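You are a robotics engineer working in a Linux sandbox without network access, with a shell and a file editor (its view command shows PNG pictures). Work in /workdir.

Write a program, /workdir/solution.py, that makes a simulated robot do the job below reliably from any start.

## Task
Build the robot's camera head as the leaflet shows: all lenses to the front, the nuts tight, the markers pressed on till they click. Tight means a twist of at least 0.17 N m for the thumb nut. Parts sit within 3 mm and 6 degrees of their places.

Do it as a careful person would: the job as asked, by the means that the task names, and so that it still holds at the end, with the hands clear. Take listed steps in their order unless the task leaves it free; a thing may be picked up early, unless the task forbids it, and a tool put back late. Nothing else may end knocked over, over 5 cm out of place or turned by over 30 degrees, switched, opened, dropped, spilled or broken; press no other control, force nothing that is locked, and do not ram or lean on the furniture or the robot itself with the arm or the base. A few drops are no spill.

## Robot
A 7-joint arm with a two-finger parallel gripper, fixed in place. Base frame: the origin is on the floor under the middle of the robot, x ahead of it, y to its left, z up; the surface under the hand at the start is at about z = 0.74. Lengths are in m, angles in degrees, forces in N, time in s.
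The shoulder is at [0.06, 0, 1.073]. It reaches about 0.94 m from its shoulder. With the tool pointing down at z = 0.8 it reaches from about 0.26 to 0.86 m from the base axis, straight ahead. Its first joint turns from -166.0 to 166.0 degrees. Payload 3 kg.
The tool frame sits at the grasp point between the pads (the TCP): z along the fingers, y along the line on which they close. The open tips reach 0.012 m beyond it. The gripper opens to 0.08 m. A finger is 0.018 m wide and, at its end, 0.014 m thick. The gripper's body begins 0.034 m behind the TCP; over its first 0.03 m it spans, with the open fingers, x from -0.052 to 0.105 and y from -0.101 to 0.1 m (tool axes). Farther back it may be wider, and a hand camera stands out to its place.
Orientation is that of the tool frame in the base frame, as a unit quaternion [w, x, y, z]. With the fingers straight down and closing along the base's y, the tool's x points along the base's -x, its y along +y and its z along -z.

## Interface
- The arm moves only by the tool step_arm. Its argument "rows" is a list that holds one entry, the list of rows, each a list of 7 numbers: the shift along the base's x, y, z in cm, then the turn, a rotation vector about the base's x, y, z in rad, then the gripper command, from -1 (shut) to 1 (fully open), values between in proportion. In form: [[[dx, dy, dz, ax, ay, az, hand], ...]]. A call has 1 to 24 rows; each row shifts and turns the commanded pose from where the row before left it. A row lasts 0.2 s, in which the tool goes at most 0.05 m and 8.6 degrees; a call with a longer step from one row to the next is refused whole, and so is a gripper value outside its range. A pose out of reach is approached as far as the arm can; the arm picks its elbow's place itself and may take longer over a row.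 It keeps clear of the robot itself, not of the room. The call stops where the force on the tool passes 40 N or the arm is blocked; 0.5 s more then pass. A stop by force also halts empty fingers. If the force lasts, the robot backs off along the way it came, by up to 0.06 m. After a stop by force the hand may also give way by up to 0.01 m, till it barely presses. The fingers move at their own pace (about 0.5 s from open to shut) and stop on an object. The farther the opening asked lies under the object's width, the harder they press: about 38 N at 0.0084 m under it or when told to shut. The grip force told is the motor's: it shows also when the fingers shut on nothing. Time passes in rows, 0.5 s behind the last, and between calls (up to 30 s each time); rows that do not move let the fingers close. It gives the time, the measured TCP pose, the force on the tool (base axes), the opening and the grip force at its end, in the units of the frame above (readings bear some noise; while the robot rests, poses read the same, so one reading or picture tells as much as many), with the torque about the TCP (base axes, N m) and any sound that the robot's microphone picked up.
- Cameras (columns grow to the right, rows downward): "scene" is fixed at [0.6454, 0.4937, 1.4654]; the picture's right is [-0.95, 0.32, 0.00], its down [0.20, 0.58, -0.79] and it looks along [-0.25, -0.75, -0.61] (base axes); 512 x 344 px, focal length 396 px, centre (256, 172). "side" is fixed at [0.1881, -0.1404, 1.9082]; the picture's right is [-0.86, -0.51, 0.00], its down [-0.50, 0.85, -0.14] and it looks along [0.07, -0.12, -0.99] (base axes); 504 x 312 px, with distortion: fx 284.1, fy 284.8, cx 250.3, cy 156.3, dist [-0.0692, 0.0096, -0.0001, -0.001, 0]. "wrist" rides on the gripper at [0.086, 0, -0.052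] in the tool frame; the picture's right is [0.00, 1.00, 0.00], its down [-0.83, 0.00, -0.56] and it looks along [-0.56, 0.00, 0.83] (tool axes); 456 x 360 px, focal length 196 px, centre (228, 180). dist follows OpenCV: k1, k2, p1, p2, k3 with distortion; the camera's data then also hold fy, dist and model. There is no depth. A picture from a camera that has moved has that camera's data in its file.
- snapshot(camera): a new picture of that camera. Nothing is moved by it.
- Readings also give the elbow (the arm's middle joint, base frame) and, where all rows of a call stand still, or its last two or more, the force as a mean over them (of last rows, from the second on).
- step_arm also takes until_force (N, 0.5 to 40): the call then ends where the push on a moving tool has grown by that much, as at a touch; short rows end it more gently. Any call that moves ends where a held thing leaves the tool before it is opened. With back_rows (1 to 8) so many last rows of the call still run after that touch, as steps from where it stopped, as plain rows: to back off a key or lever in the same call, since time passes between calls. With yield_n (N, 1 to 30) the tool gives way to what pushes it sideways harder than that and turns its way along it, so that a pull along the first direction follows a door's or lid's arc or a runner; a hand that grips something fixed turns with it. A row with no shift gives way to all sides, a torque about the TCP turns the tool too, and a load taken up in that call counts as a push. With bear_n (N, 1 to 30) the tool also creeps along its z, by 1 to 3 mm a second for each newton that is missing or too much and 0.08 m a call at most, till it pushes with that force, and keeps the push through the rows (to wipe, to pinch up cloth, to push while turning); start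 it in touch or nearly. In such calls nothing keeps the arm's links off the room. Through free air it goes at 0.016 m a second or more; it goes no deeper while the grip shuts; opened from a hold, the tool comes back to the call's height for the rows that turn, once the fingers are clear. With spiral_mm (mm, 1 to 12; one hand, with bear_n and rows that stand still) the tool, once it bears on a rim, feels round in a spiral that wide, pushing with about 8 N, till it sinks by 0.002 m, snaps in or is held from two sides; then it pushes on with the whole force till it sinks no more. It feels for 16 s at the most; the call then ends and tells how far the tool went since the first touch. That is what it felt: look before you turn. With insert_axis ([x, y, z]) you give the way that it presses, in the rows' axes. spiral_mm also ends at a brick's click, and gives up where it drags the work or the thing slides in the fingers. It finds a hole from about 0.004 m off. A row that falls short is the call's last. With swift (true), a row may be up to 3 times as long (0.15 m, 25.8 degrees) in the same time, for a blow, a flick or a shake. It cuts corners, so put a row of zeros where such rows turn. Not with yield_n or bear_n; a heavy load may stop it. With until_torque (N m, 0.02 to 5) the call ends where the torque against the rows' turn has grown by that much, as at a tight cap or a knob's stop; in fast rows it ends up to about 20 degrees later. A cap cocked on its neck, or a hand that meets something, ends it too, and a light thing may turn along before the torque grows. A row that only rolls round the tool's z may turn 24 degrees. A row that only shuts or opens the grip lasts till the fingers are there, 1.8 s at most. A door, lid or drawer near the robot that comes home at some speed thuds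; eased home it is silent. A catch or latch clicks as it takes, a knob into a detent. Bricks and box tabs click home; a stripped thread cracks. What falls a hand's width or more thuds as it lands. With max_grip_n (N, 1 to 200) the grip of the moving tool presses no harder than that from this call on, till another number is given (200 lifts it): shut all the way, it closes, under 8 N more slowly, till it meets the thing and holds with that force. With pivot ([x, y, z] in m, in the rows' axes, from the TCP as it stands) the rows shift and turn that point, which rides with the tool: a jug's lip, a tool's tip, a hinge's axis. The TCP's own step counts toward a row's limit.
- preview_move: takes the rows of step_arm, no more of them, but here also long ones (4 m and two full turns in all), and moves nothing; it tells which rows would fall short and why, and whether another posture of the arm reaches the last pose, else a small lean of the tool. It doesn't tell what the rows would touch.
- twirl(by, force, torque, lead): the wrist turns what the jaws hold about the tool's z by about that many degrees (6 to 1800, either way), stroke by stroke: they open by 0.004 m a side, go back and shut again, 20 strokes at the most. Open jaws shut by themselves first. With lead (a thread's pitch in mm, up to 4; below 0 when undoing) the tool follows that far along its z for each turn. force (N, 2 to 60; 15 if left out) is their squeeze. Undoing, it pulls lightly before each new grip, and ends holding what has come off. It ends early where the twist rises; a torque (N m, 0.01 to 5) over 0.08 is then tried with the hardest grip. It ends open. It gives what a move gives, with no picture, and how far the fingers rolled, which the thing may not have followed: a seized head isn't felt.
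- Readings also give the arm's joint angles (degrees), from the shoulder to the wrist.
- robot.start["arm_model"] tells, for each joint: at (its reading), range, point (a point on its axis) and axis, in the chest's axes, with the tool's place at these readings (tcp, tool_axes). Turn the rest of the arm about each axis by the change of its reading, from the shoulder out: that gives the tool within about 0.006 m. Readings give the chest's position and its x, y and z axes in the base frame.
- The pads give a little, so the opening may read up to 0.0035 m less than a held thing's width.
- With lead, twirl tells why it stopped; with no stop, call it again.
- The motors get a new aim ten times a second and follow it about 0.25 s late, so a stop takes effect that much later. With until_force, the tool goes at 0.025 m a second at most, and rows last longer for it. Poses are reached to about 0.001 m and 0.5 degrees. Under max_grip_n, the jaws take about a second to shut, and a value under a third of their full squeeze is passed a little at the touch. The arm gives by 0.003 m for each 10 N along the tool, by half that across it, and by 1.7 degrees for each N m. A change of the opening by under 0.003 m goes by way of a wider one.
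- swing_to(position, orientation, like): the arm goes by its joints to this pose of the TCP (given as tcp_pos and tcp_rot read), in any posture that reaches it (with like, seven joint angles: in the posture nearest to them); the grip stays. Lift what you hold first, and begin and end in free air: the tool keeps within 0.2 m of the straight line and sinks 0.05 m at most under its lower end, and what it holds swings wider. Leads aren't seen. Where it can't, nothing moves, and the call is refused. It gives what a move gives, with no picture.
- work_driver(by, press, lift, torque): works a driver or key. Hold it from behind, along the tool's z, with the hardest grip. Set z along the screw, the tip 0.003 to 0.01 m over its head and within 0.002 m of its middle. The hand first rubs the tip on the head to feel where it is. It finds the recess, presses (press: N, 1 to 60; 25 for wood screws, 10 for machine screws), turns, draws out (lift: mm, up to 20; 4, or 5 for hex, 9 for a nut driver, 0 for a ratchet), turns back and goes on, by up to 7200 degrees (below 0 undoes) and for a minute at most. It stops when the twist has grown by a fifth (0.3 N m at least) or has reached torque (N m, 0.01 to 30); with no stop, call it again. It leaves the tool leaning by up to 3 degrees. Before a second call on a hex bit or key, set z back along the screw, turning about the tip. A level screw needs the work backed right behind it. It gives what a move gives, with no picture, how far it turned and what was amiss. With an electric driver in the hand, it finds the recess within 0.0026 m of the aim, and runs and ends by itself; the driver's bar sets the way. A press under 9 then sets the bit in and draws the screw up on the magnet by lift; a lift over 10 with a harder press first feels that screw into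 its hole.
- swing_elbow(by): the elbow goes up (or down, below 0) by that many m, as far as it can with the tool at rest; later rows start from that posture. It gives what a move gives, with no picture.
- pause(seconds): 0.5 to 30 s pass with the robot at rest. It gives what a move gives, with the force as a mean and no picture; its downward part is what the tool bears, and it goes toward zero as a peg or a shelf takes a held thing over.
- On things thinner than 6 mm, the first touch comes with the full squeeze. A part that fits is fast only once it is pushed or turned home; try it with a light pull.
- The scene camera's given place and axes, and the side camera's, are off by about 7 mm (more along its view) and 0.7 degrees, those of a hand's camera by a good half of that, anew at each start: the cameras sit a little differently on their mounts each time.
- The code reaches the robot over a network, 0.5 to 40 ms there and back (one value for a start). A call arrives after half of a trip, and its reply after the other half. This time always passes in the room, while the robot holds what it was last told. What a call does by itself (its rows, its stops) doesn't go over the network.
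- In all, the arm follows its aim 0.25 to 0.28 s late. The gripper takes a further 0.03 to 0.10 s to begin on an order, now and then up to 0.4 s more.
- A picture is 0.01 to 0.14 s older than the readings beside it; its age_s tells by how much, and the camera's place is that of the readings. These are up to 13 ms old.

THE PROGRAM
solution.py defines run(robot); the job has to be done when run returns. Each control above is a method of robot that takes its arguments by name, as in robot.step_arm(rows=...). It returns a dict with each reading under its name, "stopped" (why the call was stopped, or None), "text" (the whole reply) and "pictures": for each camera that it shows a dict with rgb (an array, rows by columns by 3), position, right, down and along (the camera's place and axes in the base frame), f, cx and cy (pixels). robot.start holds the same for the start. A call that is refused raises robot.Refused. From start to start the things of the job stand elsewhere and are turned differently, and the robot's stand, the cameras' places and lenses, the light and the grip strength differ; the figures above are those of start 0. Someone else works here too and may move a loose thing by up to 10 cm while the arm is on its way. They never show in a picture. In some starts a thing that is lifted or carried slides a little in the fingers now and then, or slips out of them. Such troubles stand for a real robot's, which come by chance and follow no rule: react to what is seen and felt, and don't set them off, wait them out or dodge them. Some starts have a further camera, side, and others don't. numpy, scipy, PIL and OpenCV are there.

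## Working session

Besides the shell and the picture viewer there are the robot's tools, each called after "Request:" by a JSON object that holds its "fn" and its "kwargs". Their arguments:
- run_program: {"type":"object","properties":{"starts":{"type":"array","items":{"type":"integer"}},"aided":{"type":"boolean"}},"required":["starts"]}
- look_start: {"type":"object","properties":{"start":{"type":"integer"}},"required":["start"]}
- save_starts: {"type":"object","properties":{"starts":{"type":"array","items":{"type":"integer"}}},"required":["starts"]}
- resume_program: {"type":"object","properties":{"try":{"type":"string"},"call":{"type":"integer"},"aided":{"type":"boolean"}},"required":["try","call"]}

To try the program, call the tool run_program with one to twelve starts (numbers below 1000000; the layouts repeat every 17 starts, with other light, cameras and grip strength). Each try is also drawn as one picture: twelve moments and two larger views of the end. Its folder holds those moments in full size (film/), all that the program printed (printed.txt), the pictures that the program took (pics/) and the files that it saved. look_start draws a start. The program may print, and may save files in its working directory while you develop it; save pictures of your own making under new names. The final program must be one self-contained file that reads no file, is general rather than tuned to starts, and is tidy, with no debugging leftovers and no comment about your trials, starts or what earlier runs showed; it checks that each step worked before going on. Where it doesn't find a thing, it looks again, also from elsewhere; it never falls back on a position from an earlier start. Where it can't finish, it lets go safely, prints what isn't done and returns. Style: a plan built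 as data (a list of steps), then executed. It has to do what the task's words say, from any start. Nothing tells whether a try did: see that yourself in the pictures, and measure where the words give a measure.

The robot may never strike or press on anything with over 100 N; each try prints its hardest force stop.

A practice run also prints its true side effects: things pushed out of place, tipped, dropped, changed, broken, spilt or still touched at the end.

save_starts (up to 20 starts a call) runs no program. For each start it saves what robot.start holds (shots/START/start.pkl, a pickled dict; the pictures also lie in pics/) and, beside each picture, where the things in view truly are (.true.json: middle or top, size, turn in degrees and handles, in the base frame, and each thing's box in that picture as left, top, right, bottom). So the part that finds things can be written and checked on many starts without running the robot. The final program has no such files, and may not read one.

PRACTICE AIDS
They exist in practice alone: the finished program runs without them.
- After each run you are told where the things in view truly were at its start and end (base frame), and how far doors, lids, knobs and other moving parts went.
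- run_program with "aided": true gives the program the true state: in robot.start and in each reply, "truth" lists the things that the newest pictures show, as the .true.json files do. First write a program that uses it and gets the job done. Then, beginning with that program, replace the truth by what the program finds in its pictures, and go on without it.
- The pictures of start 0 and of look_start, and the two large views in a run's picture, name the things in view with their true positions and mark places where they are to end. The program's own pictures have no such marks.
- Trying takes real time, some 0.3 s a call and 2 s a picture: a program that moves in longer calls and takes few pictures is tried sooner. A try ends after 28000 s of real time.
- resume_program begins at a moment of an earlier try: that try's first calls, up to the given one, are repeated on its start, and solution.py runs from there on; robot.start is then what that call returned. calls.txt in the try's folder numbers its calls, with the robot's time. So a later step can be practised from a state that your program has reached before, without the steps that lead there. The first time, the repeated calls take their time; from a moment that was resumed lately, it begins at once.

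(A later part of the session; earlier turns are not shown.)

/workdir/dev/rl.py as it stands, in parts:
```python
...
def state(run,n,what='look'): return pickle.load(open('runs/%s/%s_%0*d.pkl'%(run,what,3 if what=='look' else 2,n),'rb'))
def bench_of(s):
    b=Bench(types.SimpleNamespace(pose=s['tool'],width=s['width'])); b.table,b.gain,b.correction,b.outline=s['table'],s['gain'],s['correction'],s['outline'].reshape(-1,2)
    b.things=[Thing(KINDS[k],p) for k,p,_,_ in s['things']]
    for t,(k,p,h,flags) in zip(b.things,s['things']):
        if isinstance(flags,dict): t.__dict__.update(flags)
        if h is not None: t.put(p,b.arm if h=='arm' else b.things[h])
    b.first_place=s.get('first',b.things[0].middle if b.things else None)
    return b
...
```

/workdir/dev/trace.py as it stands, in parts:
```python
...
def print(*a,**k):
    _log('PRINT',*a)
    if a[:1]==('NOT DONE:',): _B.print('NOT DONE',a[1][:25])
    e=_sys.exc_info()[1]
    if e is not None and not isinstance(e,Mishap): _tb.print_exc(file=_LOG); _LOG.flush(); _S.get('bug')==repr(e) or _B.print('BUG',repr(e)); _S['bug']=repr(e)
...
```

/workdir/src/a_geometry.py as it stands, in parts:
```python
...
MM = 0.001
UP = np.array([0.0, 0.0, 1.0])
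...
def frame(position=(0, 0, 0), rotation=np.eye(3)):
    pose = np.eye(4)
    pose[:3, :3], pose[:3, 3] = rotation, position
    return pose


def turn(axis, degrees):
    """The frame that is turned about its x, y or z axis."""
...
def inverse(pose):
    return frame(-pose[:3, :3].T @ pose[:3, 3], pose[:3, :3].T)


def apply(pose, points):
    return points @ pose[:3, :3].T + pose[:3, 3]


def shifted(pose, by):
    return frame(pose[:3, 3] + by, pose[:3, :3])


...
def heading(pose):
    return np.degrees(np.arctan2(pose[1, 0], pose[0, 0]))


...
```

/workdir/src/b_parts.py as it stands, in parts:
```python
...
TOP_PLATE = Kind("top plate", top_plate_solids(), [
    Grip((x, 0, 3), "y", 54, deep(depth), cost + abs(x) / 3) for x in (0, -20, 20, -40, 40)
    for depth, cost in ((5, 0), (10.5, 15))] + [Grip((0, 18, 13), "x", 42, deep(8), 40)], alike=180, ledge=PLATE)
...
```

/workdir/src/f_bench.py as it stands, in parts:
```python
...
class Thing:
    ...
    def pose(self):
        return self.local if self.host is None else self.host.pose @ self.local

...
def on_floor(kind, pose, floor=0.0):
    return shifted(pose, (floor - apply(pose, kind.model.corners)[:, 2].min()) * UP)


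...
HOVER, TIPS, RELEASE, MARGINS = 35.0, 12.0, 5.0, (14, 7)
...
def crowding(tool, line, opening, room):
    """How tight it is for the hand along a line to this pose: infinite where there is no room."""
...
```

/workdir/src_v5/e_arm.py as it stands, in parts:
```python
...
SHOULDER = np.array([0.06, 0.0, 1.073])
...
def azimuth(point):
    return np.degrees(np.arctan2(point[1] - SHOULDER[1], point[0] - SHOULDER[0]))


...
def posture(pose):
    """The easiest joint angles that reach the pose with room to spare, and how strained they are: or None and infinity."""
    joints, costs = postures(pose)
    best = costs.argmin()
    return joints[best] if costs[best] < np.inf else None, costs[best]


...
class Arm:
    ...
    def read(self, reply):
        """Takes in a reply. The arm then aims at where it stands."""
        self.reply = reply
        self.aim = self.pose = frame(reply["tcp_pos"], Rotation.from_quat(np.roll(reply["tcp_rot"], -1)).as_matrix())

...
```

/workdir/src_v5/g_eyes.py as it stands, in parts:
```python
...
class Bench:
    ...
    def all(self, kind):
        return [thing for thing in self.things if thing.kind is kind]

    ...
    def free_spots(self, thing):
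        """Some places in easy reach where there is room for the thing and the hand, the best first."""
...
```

```bash
cd /workdir && grep -l "passed its limit" runs/0[23]*/log.txt | wc -l; grep -n "passed its limit" runs/03[23]*/log.txt runs/02[5678]*/log.txt | cut -c1-330; sed -n 300,345p runs/033_start124/log.txt | cut -c1-240
```

```text
5
runs/033_start123/log.txt:5:  42   61.4   CALL step_arm {'until_force': 2} | stops so far: 1, the hardest at 40 N stopped in row 10: the force on the tool passed its limit at 40 N (the readings are from after the stop) F [-0.1, -0.2, 0.5] T [-0.01, 0.03, 0.03] z 798.4 w 4.1
runs/033_start127/log.txt:413: 691 1411.4   CALL step_arm {} | stops so far: 1, the hardest at 40 N stopped in row 1: the force on the tool passed its limit at 40 N (the readings are from after the stop) F [0.4, -0.2, 0.0] T [-0.04, 0.03, 0.03] z 752.6 w 23.0
runs/028_start0/log.txt:293: 503 1154.5   CALL swing_to {} | stops so far: 1, the hardest at 40 N stopped: the force on the tool passed its limit at 40 N (the readings are from after the stop) F [-1.0, 0.8, 4.9] T [0.01, -0.01, -0.01] z 857.5 w 5.7
 388  679.0   ways long marker [100] 0.5s q 0.19 e -14 r1 [519.3 416.4 802.1|94.6 -21.7 -91.3] d [22.7 -10.0 7.1|-11.5 -20.3 2.1] | next [(-43, 1), (-57, 1)]
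 392  684.1   ways long marker [100, 101] 5.7s q 0.48 e 22 r1 [497.7 407.2 808.0|-136.0 24.8 124.7] d [11.2 3.7 21.2|-57.5 -32.8 -174.9] | next [(8, 1), (4, 1)]
 396  696.2   ways long marker [100, 101, 102] 6.9s q 0.36 e 13 r1 [497.8 407.2 807.8|-135.5 24.9 124.8] d [0.0 0.2 0.1|0.5 -0.1 -0.0] | next [(10, 1), (10, 1)]
 400  709.1   ways long marker [100, 101, 102, 103] 10.2s q 0.27 e -2 r1 [497.7 407.2 808.1|-136.7 24.6 124.5] d [-0.1 -0.2 -0.2|-1.0 0.3 -0.0] | next [(-51, 1), (-318, 1)]
 400  709.1 MISHAP the long marker can't be made out
 404  728.2   ways long marker [104] 0.9s q 0.27 e 1 r1 [474.1 413.9 802.4|-63.7 17.9 -14.6] d [1.6 -1.5 -1.7|-0.2 -0.5 0.0] | next [(-45, 1), (-67, 1)]
 408  737.0   ways long marker [104, 105] 4.4s q 0.27 e -1 r1 [541.2 403.9 774.7|-67.3 7.1 61.8] d [72.7 8.1 4.0|-59.0 -57.5 61.0] | next [(-13, 1), (-19, 0)]
 412  746.0   ways long marker [104, 105, 106] 8.0s q 0.17 e -28 r1 [545.3 412.6 774.8|-68.2 2.5 73.2] d [9.5 -1.0 0.9|-1.8 -12.3 0.2] | next [(-161, 1), (-172, 1)]
 412  746.0 MISHAP the long marker can't be made out
 416  766.2   ways long marker [107] 0.6s q 0.84 e 103 r1 [365.8 410.4 746.6|87.5 0.0 135.8] d [0.1 -1.4 16.6|175.5 -0.2 -180.0] | next [(-31, 1), (-71, 0)]
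 420  775.4   ways long marker [107, 108] 3.2s q 0.80 e 190 r1 [365.4 410.2 747.0|87.7 -0.0 135.8] d [0.1 0.4 -0.4|0.2 -0.0 0.0] | next [(12, 1), (-15, 1)]
 424  786.4   ways long marker [107, 108, 109] 4.6s q 0.75 e 254 r1 [365.3 410.1 747.0|-56.9 -85.5 -77.2] d [0.0 -0.0 -0.2|-0.0 0.1 93.7] | next [(16, 1), (-42, 1)]
 424  786.4   review lost: []
 424  786.4 STEP 24 left long marker
 424  786.4   DETOUR long marker cost inf 4.9s None
 433  823.9 MISHAP there was no way to grip the long marker
 433  823.9 PRINT setback at left long marker: there was no way to grip the long marker
 434  825.6 STEP 24 left long marker
 438  833.8   ways long marker [110] 0.5s q 0.06 e -77 r1 [354.8 450.6 749.5|91.5 0.0 49.3] d [1.7 -7.9 7.9|36.0 -85.7 -128.2] | next [(-92, 1), (-96, 0)]
 442  843.0   ways long marker [110, 111] 2.4s q 0.24 e 23 r1 [421.1 460.0 750.2|-92.2 -9.6 109.4] d [50.3 1.8 44.2|-168.8 59.2 16.4] | next [(-62, 0), (-82, 1)]
 446  851.9   ways long marker [110, 111, 112] 3.9s q 0.74 e 280 r1 [354.1 436.9 747.4|-87.0 43.0 -69.2] d [0.1 0.0 70.9|-179.8 -0.2 146.5] | next [(34, 1), (-84, 1)]
 446  851.9   review lost: []
 446  851.9   DETOUR long marker cost inf 4.1s None
 452  873.6   CALL step_arm {'until_force': 5} | stopped in row 8: TOUCH F [-0.4, -0.7, 1.2] T [-0.02, 0.02, 0.0] z 759.4 w 0.0
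 454  878.2 MISHAP there was no way to grip the long marker
 454  878.2 PRINT setback at left long marker: there was no way to grip the long marker
 455  879.9 STEP 24 left long marker
 459  888.5   ways long marker [113] 0.3s q 0.79 e 90 r1 [354.6 437.0 747.0|88.1 0.0 108.7] d [0.9 -0.3 1.5|0.3 -0.1 136.9] | next [(-31, 1), (-53, 1)]
 463  896.1   ways long marker [113, 114] 2.6s q 0.78 e 184 r1 [354.2 437.2 747.7|87.9 0.0 109.0] d [0.3 0.7 -0.2|-0.2 0.3 -0.0] | next [(4, 1), (-10, 1)]
 467  905.2   ways long marker [113, 114, 115] 4.1s q 0.79 e 247 r1 [354.3 437.1 747.6|87.9 0.0 109.0] d [-0.1 -0.1 0.0|-0.0 0.1 0.0] | next [(50, 1), (-29, 1)]
 467  905.2   review lost: []
 467  905.2   DETOUR long marker cost inf 4.7s None
 476  939.6 MISHAP there was no way to grip the long marker
 476  939.6 PRINT setback at left long marker: there was no way to grip the long marker
 477  941.4 STEP 24 left long marker
 481  949.8   ways long marker [116] 0.5s q 0.04 e -95 r1 [357.1 478.1 740.3|80.1 -0.7 12.4] d [5.4 -7.9 14.4|158.0 -83.3 -168.1] | next [(-102, 1), (-104, 0)]
 485  958.2   ways long marker [116, 117] 2.3s q 0.76 e 189 r1 [352.2 473.5 747.5|-83.5 71.5 -95.4] d [-5.7 6.5 4.7|-65.9 -7.7 -96.3] | next [(-34, 1), (-45, 1)]
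 489  967.1   ways long marker [116, 117, 118] 4.4s q 0.76 e 223 r1 [352.2 473.4 747.4|-83.3 71.5 -95.3] d [0.1 0.0 0.0|0.0 -0.1 -0.0] | next [(-50, 1), (-57, 0)]
 489  967.1   review lost: []
 489  967.1   DETOUR long marker cost inf 4.6s None
 495  988.1   CALL step_arm {'until_force': 5} | stopped in row 18: TOUCH F [-0.1, -0.9, 0.7] T [0.0, -0.01, -0.02] z 760.0 w 0.0
 497  994.8 MISHAP there was no way to grip the long marker
 497  994.8 PRINT setback at left long marker: there was no way to grip the long marker
 497  994.8 GAVE UP left long marker
 499  998.3 STEP 26 right long marker
 499  998.3   route long marker cost 1 0.0s lean 0/0 w 19 to r0
```

```bash
cd /workdir && cat dev/sh.py dev/crop.py; cat dev/build.py; cat dev/ed.py
```

```text
import sys
exec(open('dev/rl.py').read())
def show(run,ns,s=1.4,cols=3,nxt=0,draw=True):
    ims=[]
    for n in ns:
        v=look(run,n); im=cv2.resize(v.rgb.clip(0,255).astype('u1')[...,::-1],None,fx=s,fy=s,interpolation=cv2.INTER_CUBIC)
        try: b=bench_of(state(run,n+nxt))
        except Exception: b=bench_of(state(run,n))
        for t in b.things if draw else []:
            if t.kind is LEAFLET or t.lost: continue
            o=visible_outline(v,t.kind.model,t.pose,[(x.kind.model,x.pose) for x in b.things if x is not t and not x.lost],most=120)
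            for q in v.project(apply(t.pose,o.points)): cv2.circle(im,tuple(np.round((q+.5)*s*8-4).astype(int)),5,(0,255,255),-1,shift=3)
        cv2.putText(im,str(n),(5,22),0,.8,(0,0,255),2); ims.append(im)
    ims+=[ims[0]*0]*(-len(ims)%cols); cv2.imwrite('v/a.png',np.vstack([np.hstack(ims[i:i+cols]) for i in range(0,len(ims),cols)]))
if __name__=='__main__':
    a=sys.argv[2:]; o=dict(x.split('=') for x in a if '=' in x); ns=[int(x) for x in a if '=' not in x]
    show(sys.argv[1],ns,s=float(o.get('s',1.2)),cols=int(o.get('cols',min(3,len(ns)))),nxt=int(o.get('nxt',0)),draw=int(o.get('draw',1)))
"""crop.py RUN kindname n[:nxt] ... : enlarged crops round the held (or nearest) thing of that kind, with and without outline"""
import sys
exec(open('dev/rl.py').read())
def crop(run,n,kind,nxt=0,half=60,s=3,pose=None):
    v=look(run,n); st=state(run,n); b=bench_of(state(run,n+nxt))
    t=min(b.all(kind),key=lambda t:(t.host is not b.arm,np.linalg.norm(t.middle-st['tool'][:3,3])))
    P=pose if pose is not None else st['tool']@t.local if t.host is b.arm else t.pose
    c=v.project(apply(P,kind.model.middle)).astype(int); x0,y0=np.clip(c-half,0,v.size-2*half)
    im=cv2.resize(v.rgb.clip(0,255).astype('u1')[y0:y0+2*half,x0:x0+2*half,::-1],None,fx=s,fy=s,interpolation=cv2.INTER_CUBIC); raw=im.copy()
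    o=visible_outline(v,kind.model,P,[(x.kind.model,x.pose) for x in b.things if x is not t and not x.lost],most=200)
    for q in v.project(apply(P,o.points)): cv2.circle(im,tuple(np.round((q-[x0,y0]+.5)*s*8-4).astype(int)),6,(255,0,255),-1,shift=3)
    cv2.putText(im,str(n),(5,22),0,.7,(0,0,255),2); return im
if __name__=='__main__':
    a=sys.argv[3:]; o=dict(x.split('=') for x in a if '=' in x)
    ims=[crop(sys.argv[1],int(x.split(':')[0]),KINDS[sys.argv[2]],int((x+':0').split(':')[1]),int(o.get('half',60)),float(o.get('s',3))) for x in a if '=' not in x]
    cols=int(o.get('cols',4)); ims+=[ims[0]*0]*(-len(ims)%cols if len(ims)>cols else 0)
    cv2.imwrite('v/a.png',np.vstack([np.hstack(ims[i:i+cols]) for i in range(0,len(ims),cols)]))
"""build.py final | dev [stop_step] [extra.py] | resume RUN step_NN|look_NNN [stop_step] [extra.py]"""
import sys,glob,pickle,base64,zlib
src=''.join(open(f).read() for f in sorted(glob.glob('/workdir/src/*.py')))
a=sys.argv[1:]
extra=''.join(open(x).read() for x in a if x.endswith('.py')); a=[x for x in a if not x.endswith('.py')]
if a[0]!='final':
    src+=open('/workdir/dev/trace.py').read()
    if a[0]=='dev' and len(a)>1: src+='\n_S["stop"]=%d\n'%int(a[1])
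    if a[0]=='resume':
        s=pickle.load(open('/workdir/runs/%s/%s.pkl'%(a[1],a[2]),'rb')); s.pop('png',0); s.pop('truth',0)
        src+='\n_S["resume"]=_pk.loads(_zl.decompress(_b64.b64decode(%r)))\n_S["stop"]=%d\nBench.learn_table_=Bench.learn_table\nBench.learn_table=lambda b,v:b.learn_table_(v) if v else None\n'%(base64.b64encode(zlib.compress(pickle.dumps(s))).decode(),int(a[3]) if len(a)>3 else 99)
        src=src.replace('[View(robot.start["pictures"]["scene"])]','[]')
        print('resume at call',s['calls'])
    src+=extra
open('/workdir/solution.py','w').write(src); compile(src,'solution.py','exec'); print(len(src.split('\n')),'lines')
def sub(f,a,b):
    f='/workdir/src/'+f.replace('.py','')+'.py' if '/' not in f else f
    s=open(f).read(); assert s.count(a)==1,(f,a[:60],s.count(a)); open(f,'w').write(s.replace(a,b))
def cut(f,a,b,new=''):
    """replace from the start of a up to (not including) b"""
    f='/workdir/src/'+f.replace('.py','')+'.py' if '/' not in f else f
    s=open(f).read(); assert s.count(a)==1,(f,a[:60],s.count(a)); i=s.index(a); j=s.index(b,i+1) if b else len(s); open(f,'w').write(s[:i]+new+s[j:])
```

```bash
cd /workdir && python dev/sh.py 033_start124 107 109 113 116 117 118 s=1.1 && sed -n 405,418p runs/033_start127/log.txt | cut -c1-260
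```

```text
 678 1377.4   review lost: []
 678 1377.4   DETOUR long marker cost 60 8.5s lean 2/2 w 19 to r1
 682 1402.0   match long marker [177] q 0.76 e 116 d [-0.0 0.0 -0.0|-0.0 -0.0 0.0]
 686 1405.6   match long marker [178] q 0.61 e 74 d [1.3 -0.2 0.1|-0.4 -3.1 0.0]
 686 1405.6   match long marker [178] q 0.61 e 76 d [3.7 -0.1 -0.1|-0.1 -3.2 0.0]
 687 1407.0   picked long marker w 17.2 local [62.5 3.7 6.1|-90.1 0.0 93.2]
 689 1407.8   hold [179] 0.1s [62.5 3.7 6.1|-90.1 0.0 93.2]
 690 1411.4   lower short -1.72 F [0.7, -0.3, 1.4] off [0.6 -1.7 0.8|0.3 0.0 0.2]
 691 1411.4   CALL step_arm {} | stops so far: 1, the hardest at 40 N stopped in row 1: the force on the tool passed its limit at 40 N (the readings are from after the stop) F [0.4, -0.2, 0.0] T [-0.04, 0.03, 0.03] z 752.6 w 23.0
 696 1424.0   ways long marker [180] 0.4s q 0.83 e 124 r1 [458.9 136.5 747.9|88.3 -0.0 108.3] d [-0.8 0.2 0.2|0.3 -0.7 -0.0] | next [(-74, 1), (-82, 1)]
 700 1435.6   ways long marker [180, 181] 1.8s q 0.77 e 220 r1 [458.7 136.2 747.6|87.8 -0.0 108.7] d [-0.2 -0.3 -0.3|-0.5 0.4 -0.0] | next [(10, 1), (-30, 1)]
 704 1447.6   ways long marker [180, 181, 182] 2.6s q 0.70 e 296 r1 [458.5 136.1 747.5|87.7 -0.0 108.7] d [-0.0 -0.1 -0.2|-0.1 -0.0 0.0] | next [(0, 1), (-33, 1)]
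 704 1447.6   review lost: []
 704 1447.6   DETOUR long marker cost 36 0.7s lean 28/54 w 19 to r0
```

View /workdir/v/a.png

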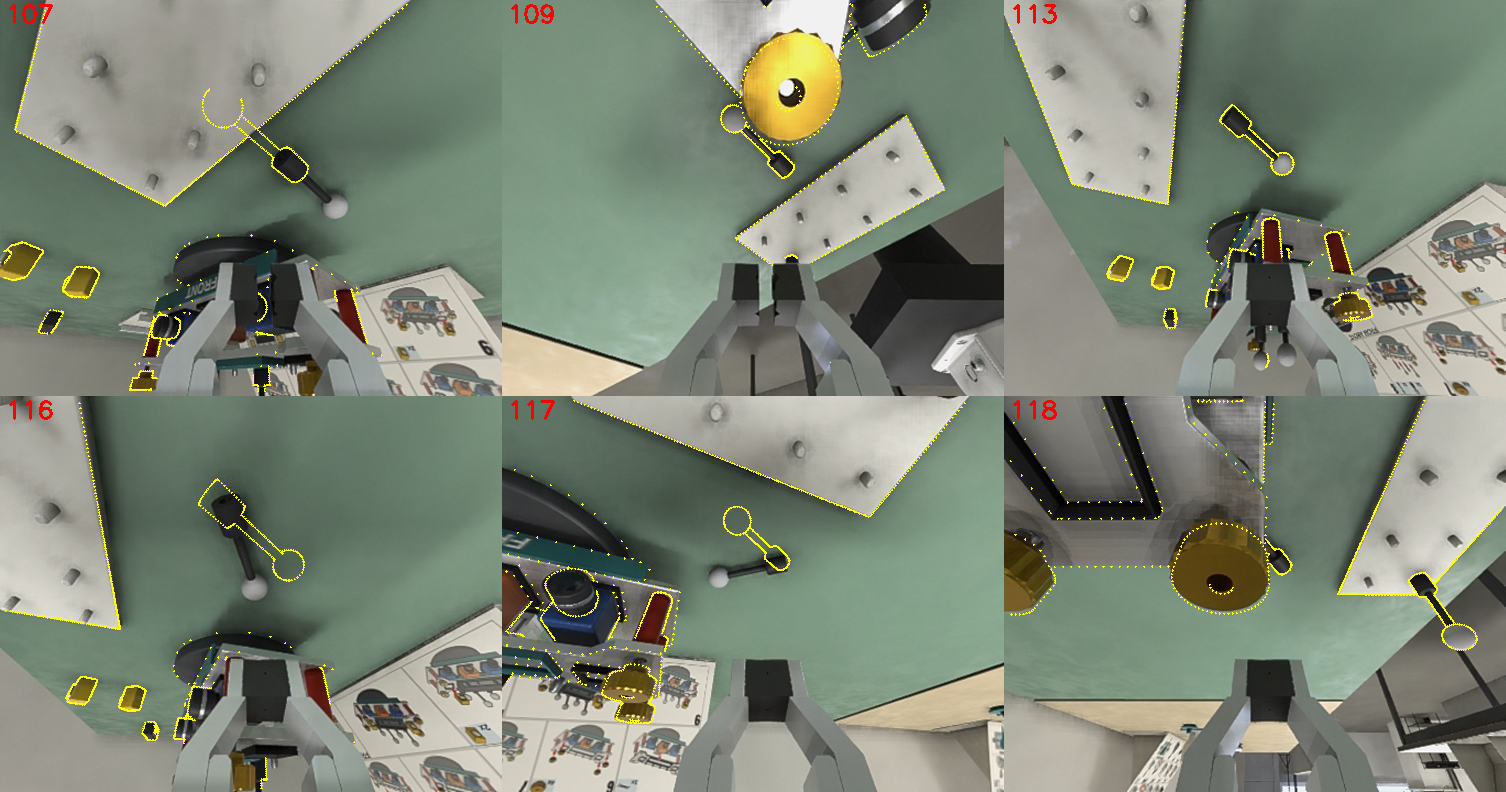

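```bash
cd /workdir && cat > dev/t57.py <<'E'
exec(open('dev/rl.py').read())
def ps(p):
    r=Rotation.from_matrix(p[:3,:3]).as_euler('xyz',degrees=True); return '[%.1f %.1f %.1f|%.1f %.1f %.1f]'%(*(p[:3,3]*1e3),*r)
import glob
print(sorted(glob.glob('runs/033_start129/look_*'))[-2:])
s=state('033_start129',70); b=bench_of(s)
t=b.all(TOP_PLATE)[0]; print(ps(t.pose),ps(t.local),ps(s['tool']),s['width'])
for x in b.things: print(x.kind.name,ps(x.pose))
sp=b.free_spots(t); print(np.round(sp,3))
room=b.room()
for spot,yaw in itertools.product(sp[:3],(0,180,90,-90)):
    turned = turn("z", azimuth(spot) + yaw - heading(s['tool'])) @ frame(rotation=t.pose[:3, :3])
    goal = on_floor(t.kind, shifted(turned, spot), b.table)
    tool = shifted(goal @ inverse(t.local), 10 * MM * UP)
    print(posture(tool)[1], crowding(tool, UP, s['width'] + RELEASE, room))
E
python dev/t57.py; python dev/sh.py 033_start129 65 66 67 68 69 70 s=1.1; cat src/b_parts.py | sed -n 1,190p
```

```text
['runs/033_start129/look_069.pkl', 'runs/033_start129/look_070.pkl']
[255.1 386.8 869.1|-0.1 -0.1 28.9] [19.0 0.0 18.4|174.2 -0.2 -89.6] [246.6 401.7 889.3|-179.7 5.6 -60.7] 41.0
base [316.2 420.4 740.4|0.0 0.0 28.9]
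leaflet [457.9 543.5 740.4|0.0 0.0 -46.0]
tray [100.2 540.9 740.4|0.0 0.0 134.3]
thumb nut [442.6 61.7 740.4|0.0 0.0 0.0]
thumb nut [440.7 166.3 740.4|0.0 0.0 0.0]
thumb nut [359.2 239.8 740.4|0.0 0.0 0.0]
spacer [426.2 444.5 786.4|0.0 0.0 163.9]
thumb nut [274.3 206.5 740.4|0.0 0.0 0.0]
spacer [237.1 340.2 786.4|0.0 0.0 178.9]
orange camera [323.9 406.4 786.4|0.0 0.0 28.9]
spacer [206.2 396.2 786.4|0.0 0.0 -151.1]
short marker [131.4 475.1 748.4|0.0 0.0 0.0]
blue camera [378.2 436.3 786.4|0.0 0.0 28.9]
short marker [99.5 508.2 748.4|0.0 0.0 0.0]
spacer [395.3 500.6 786.4|0.0 0.0 -166.1]
depth sensor [349.7 136.2 740.4|0.0 0.0 -5.1]
lamp [520.0 11.2 740.4|0.0 0.0 -62.6]
lamp [602.1 40.0 740.4|0.0 0.0 -144.8]
circuit board [302.7 444.9 786.4|0.0 0.0 -151.1]
long marker [35.2 573.8 748.4|0.0 0.0 0.0]
long marker [67.2 540.8 748.4|0.0 0.0 0.0]
blue camera [269.7 376.4 786.4|0.0 0.0 28.9]
stand [551.2 251.1 740.4|0.0 0.0 -22.2]
top plate [255.1 386.8 869.1|-0.1 -0.1 28.9]
[]


# ---------------------------------------------------------------- the parts
# Sizes in mm. Each part's origin lies under the middle of its body, and its front faces -y.

COLOURS = {
    "table": (108, 128, 111), "metal": (175, 175, 172), "white": (220, 220, 212), "ball": (165, 165, 165),
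    "dark": (42, 42, 42), "foot": (64, 64, 65), "steel": (92, 93, 90), "teal": (42, 84, 90),
    "blue": (56, 85, 150), "orange": (205, 110, 56), "red": (115, 42, 30), "yellow": (165, 136, 44),
    "brass": (148, 112, 38), "bore": (48, 20, 12), "green": (58, 102, 70), "hand": (140, 142, 142),
}
PAINT = {name: index for index, name in enumerate(COLOURS)}
FORWARD = turn("x", 90)
STUDS = [(-108, -32), (-108, 32), (108, -32), (108, 32)]
TRAY_PINS = [(x, y) for x in (-69, -23, 23, 69) for y in (-24, 24)]
DECK, STUD_TOP, SPACER_HEIGHT, PLATE, RAILS, TRAY_TOP = 46.0, 105.0, 42.0, 6.0, 20.0, 8.0


def pocket(x, y, width, depth, floor, paint):
    """Four low walls round a place of the given inner size."""
    a, b, wall, z = width / 2, depth / 2, 2.3, (floor, floor + 4.8)
    return [box((x - a - wall, x + a + wall), (y + s * b, y + s * (b + wall))[::s], z, paint) for s in (-1, 1)] + \
           [box((x + s * a, x + s * (a + wall))[::s], (y - b - wall, y + b + wall), z, paint) for s in (-1, 1)]


def sheet(outline, z, paint):
    """A flat piece whose top catches the light while its sides stay dim."""
    return [prism(outline, (z[1] - 0.3, z[1]), paint), prism(outline, (z[0], z[1] - 0.3), "steel", traced=False)]


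def rectangle(a, b):
    return [(-a, -b), (a, -b), (a, b), (-a, b)]


def hole(radius, x, y, z, paint):
    return rod(radius, (z - 0.1, z + 0.02), paint, at(x, y), 16)


def base_solids():
    solids = sheet(rectangle(119.6, 44.55), (DECK - 6, DECK), "metal")
    solids += [rod(73.65, (0, 14.9), "foot", sides=40), rod(25, (14.9, DECK - 6), "foot", traced=False),
               box((-94.7, 94.7), (-47.85, -44.55), (29.2, DECK - 0.1), "teal")]
    for x, width in ((-62, 32.2), (0, 38.2), (62, 32.2)):
        solids += pocket(x, -16, width, 36.2, DECK, "dark")
    solids += [rod(3, (DECK, STUD_TOP - 2), "steel", at(x, y), 12, traced=False) for x, y in STUDS]
    return solids + [rod(2.5, (DECK, DECK + 10), "steel", at(x, 28), 12, traced=False) for x in (-47, 47)]


def top_plate_solids():
    solids = sheet(rectangle(90, 27), (0, PLATE), "metal")
    for s in (-1, 1):
        end = [(s * x, k * y) for x, y in ((78, 27), (94, 44), (120, 44)) for k in (-1, 1)]
        solids += sheet(end, (0, PLATE), "metal") + pocket(s * 84, 0, 23.7, 23.7, PLATE, "dark")
    solids += pocket(0, -11, 111.7, 25.7, PLATE, "teal")
    return solids + [rod(3, (PLATE, PLATE + 10), "steel", at(x, 18), 12, traced=False) for x in (-54, -18, 18, 54)]


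def stand_solids():
    rails = [box((x - 5, x + 5), (-41, 41), (4, RAILS), "metal", traced=False) for x in (-60, 60)]
    return rails + [box((-72, 72), (-45, 45), (0, 4), "metal", traced=False)]


def tray_solids():
    pins = [rod(3, (TRAY_TOP, TRAY_TOP + 10), "steel", at(x, y), 12, traced=False) for x, y in TRAY_PINS]
    return sheet(rectangle(91.5, 44.3), (0, TRAY_TOP), "white") + pins


def leaflet_solids():
    prop = [(x, y, z) for x in (-210, 210) for y, z in ((10, 0), (170, 0), (140, 235))]
    face = moved([box((-210, 210), (0, 297), (-2, 0), "white")], turn("x", 60))
    return face + [Solid(np.array(prop) * MM, "steel", False)]


def board_solids():
    chips = [box((x - 6.7, x + 6.7), (-6.7, 6.7), (3, 6), "dark") for x in (-29.4, 29.4)]
    holes = [hole(3, x, 0, 3, "table") for x in (-47, 47)]
    heat_sink = sheet(rectangle(16, 11), (3, 22), "metal")
    return [box((-54.8, 54.8), (-12.7, 12.7), (0, 3), "green")] + heat_sink + chips + holes


def blue_camera_solids():
    axis = at(z=18.3) @ FORWARD
    lens = [rod(9, (16.9, 22), "dark", axis), rod(10.6, (22, 38.8), "dark", axis)]
    return [box((-14.85, 14.85), (-16.9, 16.9), (0, 32.3), "blue", 2)] + lens


def orange_camera_solids():
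    return [box((-17.85, 17.85), (-16.7, 16.7), (0, 34.3), "orange", 2.5), rod(11, (16.7, 24.6), "dark", at(z=19) @ FORWARD)]


def lamp_solids():
    return [box((-11, 11), (-11, 11), (0, 30.2), "yellow", 2), rod(9.1, (11, 14), "metal", at(z=18.9) @ FORWARD)]


def spacer_solids():
    return [rod(7.3, (0, SPACER_HEIGHT), "red"), rod(3.4, (-0.02, SPACER_HEIGHT + 0.02), "bore", sides=16)]


def nut_solids():
    return [rod(12.3, (5.7, 15.1), "brass"), rod(7, (0, 5.7), "brass"), rod(3, (-0.02, 15.12), "bore", sides=16)]


def sensor_solids():
    lenses = [rod(r, (12.1, 12.2), "dark", at(x, 0, 15.5) @ FORWARD) for x, r in ((-36.5, 5.1), (8.2, 3.4), (36.5, 5.1))]
    window = box((-50.5, 50.5), (-12.1, -11.7), (8, 23), "steel")
    return [box((-54.7, 54.7), (-11.7, 11.7), (0, 26.6), "dark", 3), window] + lenses


def marker_solids(height):
    return [rod(7.3, (0, 17.2), "dark"), rod(2.8, (17.2, height - 8), "dark", sides=12), ball(9.5, height, "ball")]


@functools.cache
def hand_in_view(opening):
    """The fingers and the palm's edge as the hand's camera sees them, in tool axes."""
    half = opening / 2
    sections = [(9, 0, 14, 12), (9, 0, 17, -6), (10.5, 4, 26, -28), (10.5, 4, 26, -36)]
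    fingers = [Solid(np.array([(k * x, s * (half + y), z) for x, *ys, z in sections for k in (-1, 1) for y in ys]) * MM,
                     "hand", False) for s in (-1, 1)]
    return Model(fingers + [box((-21, 21), (-100, 100), (-50, -35), "hand", traced=False)])


# A grip closes along an axis through a middle. That middle lies at one of the spots on the pads: (x, z) in tool axes.
Grip = namedtuple("Grip", "middle axis width spots cost")
PAD_CORNERS = [(-4, 7), (4, 7), (-6, 9), (6, 9)]


def deep(*depths):
    return [(0, depth) for depth in depths]


class Kind:
    """A sort of thing: its shape and how it may be gripped.

    After a turn by the period it is the same; after a turn by alike only a close look tells the difference."""

    def __init__(self, name, solids, grips=(), period=360, alike=360, reversible=False, ledge=None, pitch=3.0):
        self.name, self.grips, self.period, self.ledge = name, grips, period, ledge
        self.model = Model(solids, pitch / 2 * MM)
        self.skin = skin(solids, pitch * MM)
        self.body = (solids[0].points.min(0) + solids[0].points.max(0)) / 2
        self.round, self.big = period < 90, self.model.radius > 0.08
        ends = [np.eye(4)] + [frame(2 * self.body) @ turn("x", 180)] * reversible
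        self.turns = np.array([end @ turn("z", angle) for end in ends for angle in range(0, 360, period)])
        self.lookalikes = [turn("z", angle) for angle in range(0, 360, alike)]

    def turned_like(self, pose, other):
        """The same thing in the same place, its axes as near as they can be to those of another pose."""
        pose = max(pose @ self.turns, key=lambda same: (same * other)[:3, :3].sum())
        between = inverse(pose) @ other
        spin = np.degrees(np.arctan2(between[1, 0] - between[0, 1], between[0, 0] + between[1, 1]))
        return pose @ turn("z", spin * self.round)


ROUND = 15
BASE = Kind("base", base_solids(), alike=180, ledge=DECK)
STAND = Kind("stand", stand_solids(), period=180, ledge=RAILS)
PLATE_ON_STAND = Kind("top plate", moved(top_plate_solids(), at(z=RAILS)) + stand_solids(), alike=180)
TRAY = Kind("tray", tray_solids(), period=180, ledge=TRAY_TOP)
LEAFLET = Kind("leaflet", leaflet_solids(), pitch=10.0)
BLUE_CAMERA = Kind("blue camera", blue_camera_solids(), [
    Grip((0, -3, 23), "x", 30, deep(5, 2), 0), Grip((0, -11, 18), "y", 56, deep(7, 3), 4),
    Grip((0, -3, 16), "z", 32, deep(10, 6), 0), Grip((0, 0, 12), "x", 30, deep(10, 6), 4)])
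ORANGE_CAMERA = Kind("orange camera", orange_camera_solids(), [
    Grip((0, 0, 25), "x", 36, deep(4, 1), 0), Grip((0, -4, 19), "y", 42, deep(7, 3), 4),
    Grip((0, 0, 17), "z", 34, deep(10, 6), 0), Grip((0, 0, 13), "x", 36, deep(10, 6), 4)], alike=90)
LAMP = Kind("lamp", lamp_solids(), [
    Grip((0, 0, 22), "x", 22, deep(5, 2, 8), 0), Grip((0, -1.5, 21), "y", 25, deep(5, 2, 8), 1),
    Grip((0, 0, 15), "z", 30, deep(8, 5), 0), Grip((0, 0, 10), "x", 22, deep(5, 8), 4)], alike=90)
BOARD = Kind("circuit board", board_solids(), [
    Grip((0, 0, 16), "x", 32, deep(6, 8), 0), Grip((0, 0, 16), "y", 22, deep(4, 6, 8), 1),
    Grip((0, 0, 18.5), "x", 32, deep(8) + PAD_CORNERS, 4), Grip((0, 0, 11), "z", 22, deep(8), 4)], period=180)
SPACER = Kind("spacer", spacer_solids(), [
    Grip((0, 0, 33), "x", 15, deep(3) + PAD_CORNERS, 0), Grip((0, 0, 21), "x", 15, deep(6, 9), 2),
    Grip((0, 0, 21), "z", 42, deep(7, 9), 2)], period=ROUND, reversible=True)
TOP_PLATE = Kind("top plate", top_plate_solids(), [
    Grip((x, 0, 3), "y", 54, deep(depth), cost + abs(x) / 3) for x in (0, -20, 20, -40, 40)
    for depth, cost in ((5, 0), (10.5, 15))] + [Grip((0, 18, 13), "x", 42, deep(8), 40)], alike=180, ledge=PLATE)
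NUT = Kind("thumb nut", nut_solids(), [
    Grip((0, 0, 10), "x", 24, deep(5.5, 8.5) + PAD_CORNERS, 0), Grip((0, 0, 8.5), "x", 24, PAD_CORNERS, 2),
    Grip((0, 0, 7.5), "z", 15, deep(6), 2)], period=ROUND)
SHORT_MARKER, LONG_MARKER = (
    Kind(name, marker_solids(height), [Grip((0, 0, height), "x", 19, deep(0, 3, 6) + PAD_CORNERS[:2], 0)], period=ROUND)
    for name, height in (("short marker", 36.3), ("long marker", 62.4)))
SENSOR = Kind("depth sensor", sensor_solids(), [
    Grip((x, 0, 18), "y", 24, deep(6, 11), abs(x) / 5) for x in (2, 34, -38)] + [
    Grip((x, 0, 13.3), axis, width, deep(3, 7), abs(x) / 6) for x in (-38, 0, 38) for axis, width in (("y", 24), ("z", 27))],
    alike=180)
```

View /workdir/v/a.png

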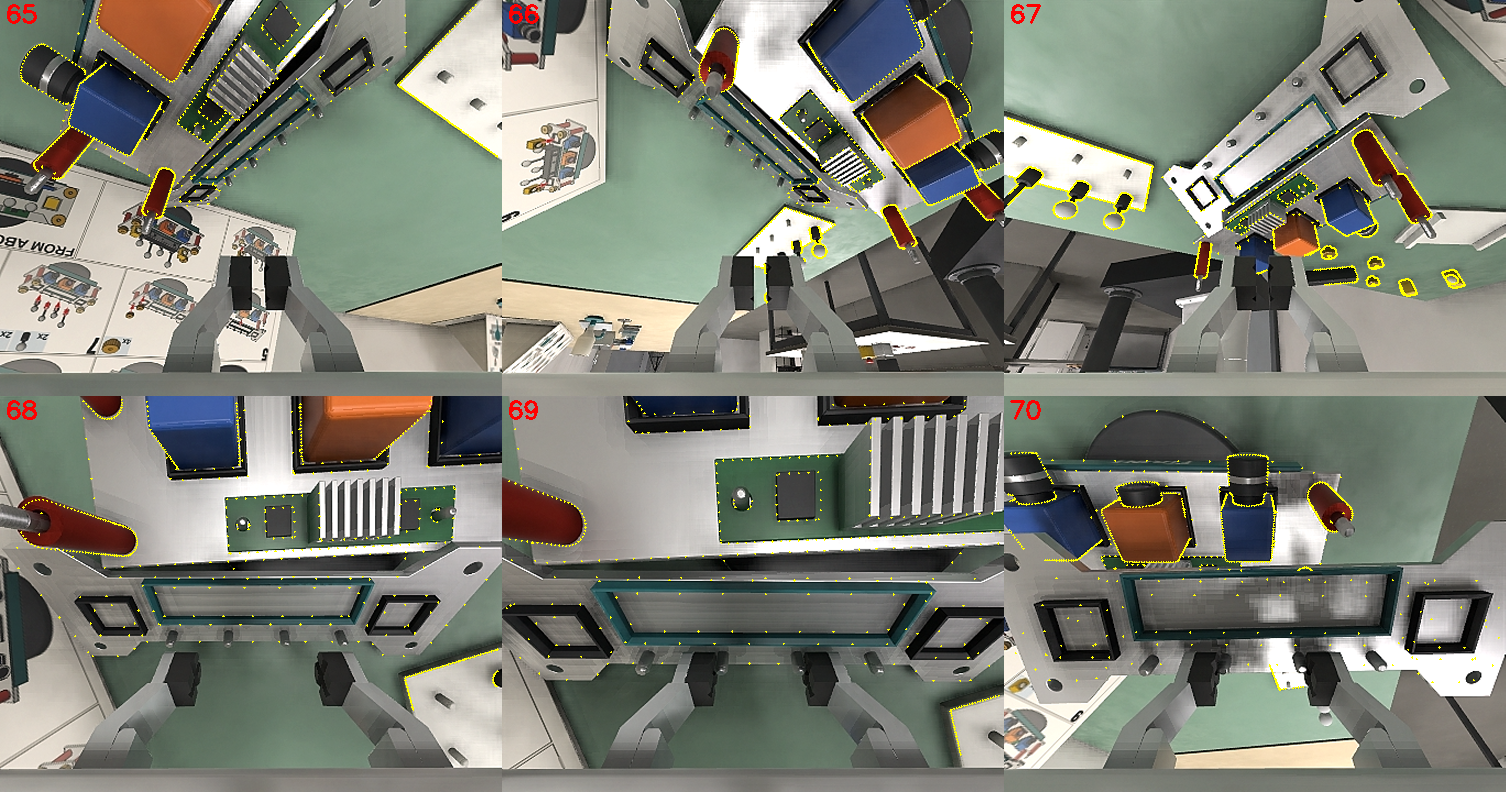

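```bash
cd /workdir && cat > dev/t58.py <<'E'
exec(open('dev/rl.py').read())
import time
def ps(p):
    r=Rotation.from_matrix(p[:3,:3]).as_euler('xyz',degrees=True); return '[%.1f %.1f %.1f|%.1f %.1f %.1f]'%(*(p[:3,3]*1e3),*r)
import matplotlib; matplotlib.use('Agg')
E
python -c "import matplotlib" ; cat > dev/top.py <<'E'
exec(open('dev/rl.py').read())
def ps(p):
    r=Rotation.from_matrix(p[:3,:3]).as_euler('xyz',degrees=True); return '[%.1f %.1f %.1f|%.1f %.1f %.1f]'%(*(p[:3,3]*1e3),*r)
def top(b,marks=(),k=900):
    im=np.full((1100,1100,3),255,'u1')
    def P(p): return (int(550-k*(p[1]-.2)),int(900-k*p[0]))
    cv2.polylines(im,[np.array([P(p) for p in b.outline])],True,(0,160,0),2)
    for t in b.things:
        pts=apply(t.pose,t.kind.skin); pts=pts[np.argsort(pts[:,2])]
        for p in pts: cv2.circle(im,P(p),1,(0,0,255) if t.tumbled else tuple([int(max(0,200-(p[2]-.74)*900))]*3),-1)
    cv2.circle(im,P(SHOULDER),8,(255,0,0),-1)
    for m in marks: cv2.circle(im,P(m),4,(255,0,255),-1)
    return im
if __name__=='__main__':
    import sys
    ims=[top(bench_of(state(a.split(':')[0],int(a.split(':')[1]),'step' if a.endswith(':s') else 'look'))) for a in sys.argv[1:]]
    cv2.imwrite('v/a.png',cv2.resize(np.hstack(ims),None,fx=.7,fy=.7,interpolation=cv2.INTER_AREA))
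E
python dev/top.py 033_start124:119 033_start124:110
```

```text
Traceback (most recent call last):
  File "<string>", line 1, in <module>
    import matplotlib
ModuleNotFoundError: No module named 'matplotlib'
```

View /workdir/v/a.png

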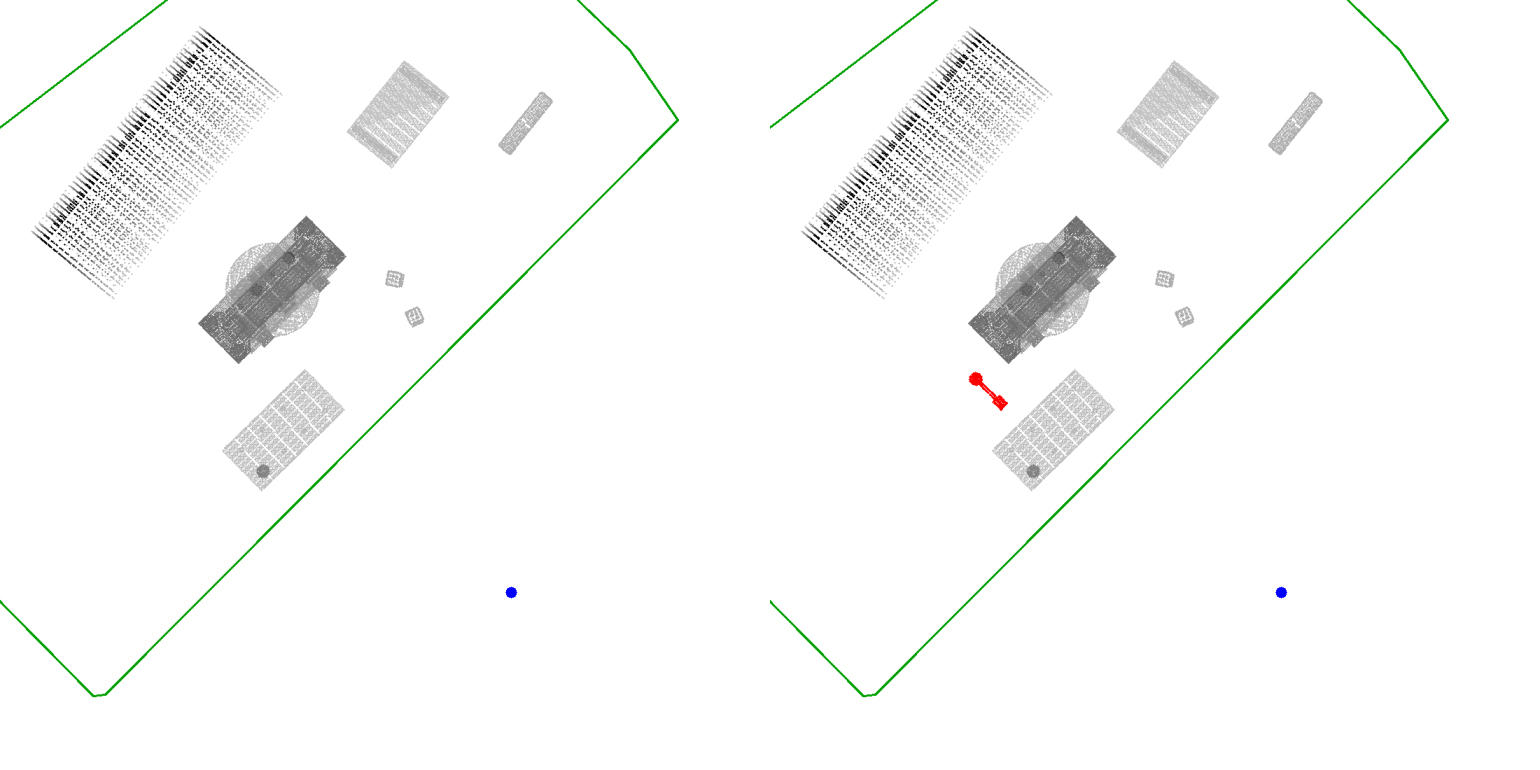

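```bash
cd /workdir && sed -n 330,347p runs/033_start126/log.txt | cut -c1-220; sed -n 418,432p runs/033_start130/log.txt | cut -c1-220; cat > dev/t58.py <<'E'
exec(open('dev/top.py').read().split("if __name__")[0])
ims=[top(bench_of(state('033_start126',28,'step')),[np.array([.424,.328])]),top(bench_of(state('033_start130',28,'step')),[np.array([.419,.376])])]
cv2.imwrite('v/a.png',cv2.resize(np.hstack(ims),None,fx=.6,fy=.6,interpolation=cv2.INTER_AREA))
E
python dev/t58.py
```

```text
 449  845.6   match depth sensor [111] q 0.95 e 217 d [-0.1 -0.6 0.0|0.0 0.0 -0.1]
 449  845.6   ways depth sensor [111] 0.1s q 0.95 e 217 r0 [340.1 247.3 740.3|0.0 0.0 124.5] d [0.0 0.0 0.0|0.0 0.0 0.0] | next [(49, 0)]
 449  845.6   route depth sensor cost 22 4.3s lean 0/26 w 24 to r0
 453  861.1   match depth sensor [112] q 0.89 e 233 d [-0.3 -0.3 0.0|0.0 0.0 -0.1]
 457  864.7   match depth sensor [113] q 0.76 e 172 d [-0.2 -0.7 0.0|0.0 0.0 -0.5]
 458  866.1   picked depth sensor w 23.8 local [1.6 -0.4 30.6|-179.8 0.2 -179.5]
 460  870.2   CALL step_arm {} | heard: thud F [-0.5, -0.5, -0.4] T [0.0, 0.04, 0.02] z 978.3 w 31.4
 460  871.2 DEVDROP depth sensor [424.3 328.3 948.2|11.2 1.8 135.3] row 17 of 11 28
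 461  871.2   CALL step_arm {} | heard: thud, thud F [-0.1, 0.9, 0.6] T [0.01, -0.01, 0.0] z 978.8 w 31.4
 462  873.1 MISHAP the fingers have shut on nothing
 462  873.1 PRINT setback at depth sensor: the fingers have shut on nothing
 465  880.4   TRUTH depth sensor [0.162, 0.056, 0.013] yaw -85.0 tilt 180 off 835
 474  890.1   STRAYS depth sensor [114, 115, 116] 0.16 5.0s ['q 0.20 e -25 r5 [507.0 379.4 799.3|-137.8 -37.8 126.3]', 'q 0.15 e -15 r2 [514.0 377.6 796.0|-165.9 -24.3 131.7]']
 474  890.1   FIND depth sensor [114, 115, 116] 0.16 23.8s ['q 0.28 e -4 r1 [297.1 187.5 752.5|90.0 0.0 -45.1]', 'q 0.16 e -31 r1 [458.5 338.3 767.4|90.0 0.0 148.9]', 'q 0.15 e -34 r1 [463.4 336.4 767.4|90.0 0.0 150.9]']
 478  928.6   ways depth sensor [117] 1.1s q 0.02 e -167 r2 [285.4 176.9 767.1|-178.5 -0.9 -45.0] d [-0.8 14.6 15.7|91.5 0.2 0.9] | next [(-169, 1), (-170, 1)]
 482  938.9   ways depth sensor [117, 118] 3.3s q 0.04 e -50 r1 [302.8 246.7 876.8|69.3 -9.5 13.1] d [-35.2 -64.5 -108.7|-110.7 7.7 -58.1] | next [(-327, 1), (-327, 1)]
 485  948.1   ways depth sensor [117, 118, 119] 5.1s q 0.00 e -0 r1 [392.8 209.4 884.0|79.9 36.0 97.3] d [79.3 -25.6 50.9|-92.4 74.3 -93.5] | next [(0, 4), (0, 2)]
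 487  960.5   ways depth sensor [117, 118, 119, 120] 5.9s q 0.02 e -14 r4 [469.9 349.9 853.5|-46.1 40.4 149.2] d [122.7 34.2 101.8|-163.2 39.3 -10.3] | next [(-19, 2), (-22, 5)]
 630 1203.6   match depth sensor [158] q 0.94 e 207 d [0.3 -0.4 0.0|0.0 0.0 0.1]
 630 1203.6   ways depth sensor [158] 0.1s q 0.94 e 207 r0 [390.6 204.1 740.2|0.0 0.0 136.6] d [-0.0 -0.0 0.0|0.0 0.0 0.0] | next [(58, 0)]
 630 1203.6   route depth sensor cost 22 3.4s lean 0/26 w 24 to r0
 634 1218.2   match depth sensor [159] q 0.92 e 241 d [0.0 0.4 0.0|0.0 0.0 -0.0]
 638 1221.9   match depth sensor [160] q 0.82 e 190 d [-0.0 0.5 0.0|0.0 0.0 0.0]
 639 1223.3   picked depth sensor w 23.6 local [-3.0 -0.1 29.3|-180.0 -0.2 -0.1]
 642 1231.6   CALL step_arm {} | heard: thud F [-0.7, 0.3, 0.0] T [0.02, -0.01, -0.01] z 953.7 w 31.5
 642 1233.1 DEVDROP depth sensor [419.3 376.1 926.7|14.1 12.9 -95.7] row 35 of 10 47
 644 1235.0 MISHAP the fingers have shut on nothing
 644 1235.0 PRINT setback at depth sensor: the fingers have shut on nothing
 647 1241.0   TRUTH depth sensor [0.194, 0.082, 0.012] yaw -115.0 tilt 90 off 839
 656 1250.8   STRAYS depth sensor [161, 162, 163] 0.16 4.7s ['q 0.17 e 5 r1 [370.2 465.3 792.9|93.5 3.4 101.5]', 'q 0.14 e -77 r3 [396.8 445.1 784.4|-79.2 17.8 -156.5]']
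 656 1250.8   FIND depth sensor [161, 162, 163] 0.16 10.6s ['q 0.21 e -8 r1 [346.9 456.9 752.4|90.0 0.0 -66.7]', 'q 0.17 e -13 r0 [391.2 374.6 740.2|0.0 0.0 139.4]', 'q 0.16 e 10 r2 [367.2 531.0 812.8|180.0 0.0 -60.0]']
 657 1267.1   ODD SWING [40.0, 6.0, 5.0, 133.0, -1.0, 41.0, -101.0] [81.0, 5.0, -18.0, 136.0, -22.0, 34.0, 83.0] [72.0, 5.0, -9.0, 136.0, -23.0, 35.0, 84.0]
 660 1274.8   ways depth sensor [164] 3.7s q 0.03 e -32 r5 [342.4 464.0 837.3|-121.5 -87.5 -123.7] d [-8.3 84.9 1.3|91.5 -2.1 88.6] | next [(-32, 4), (-33, 1)]
```

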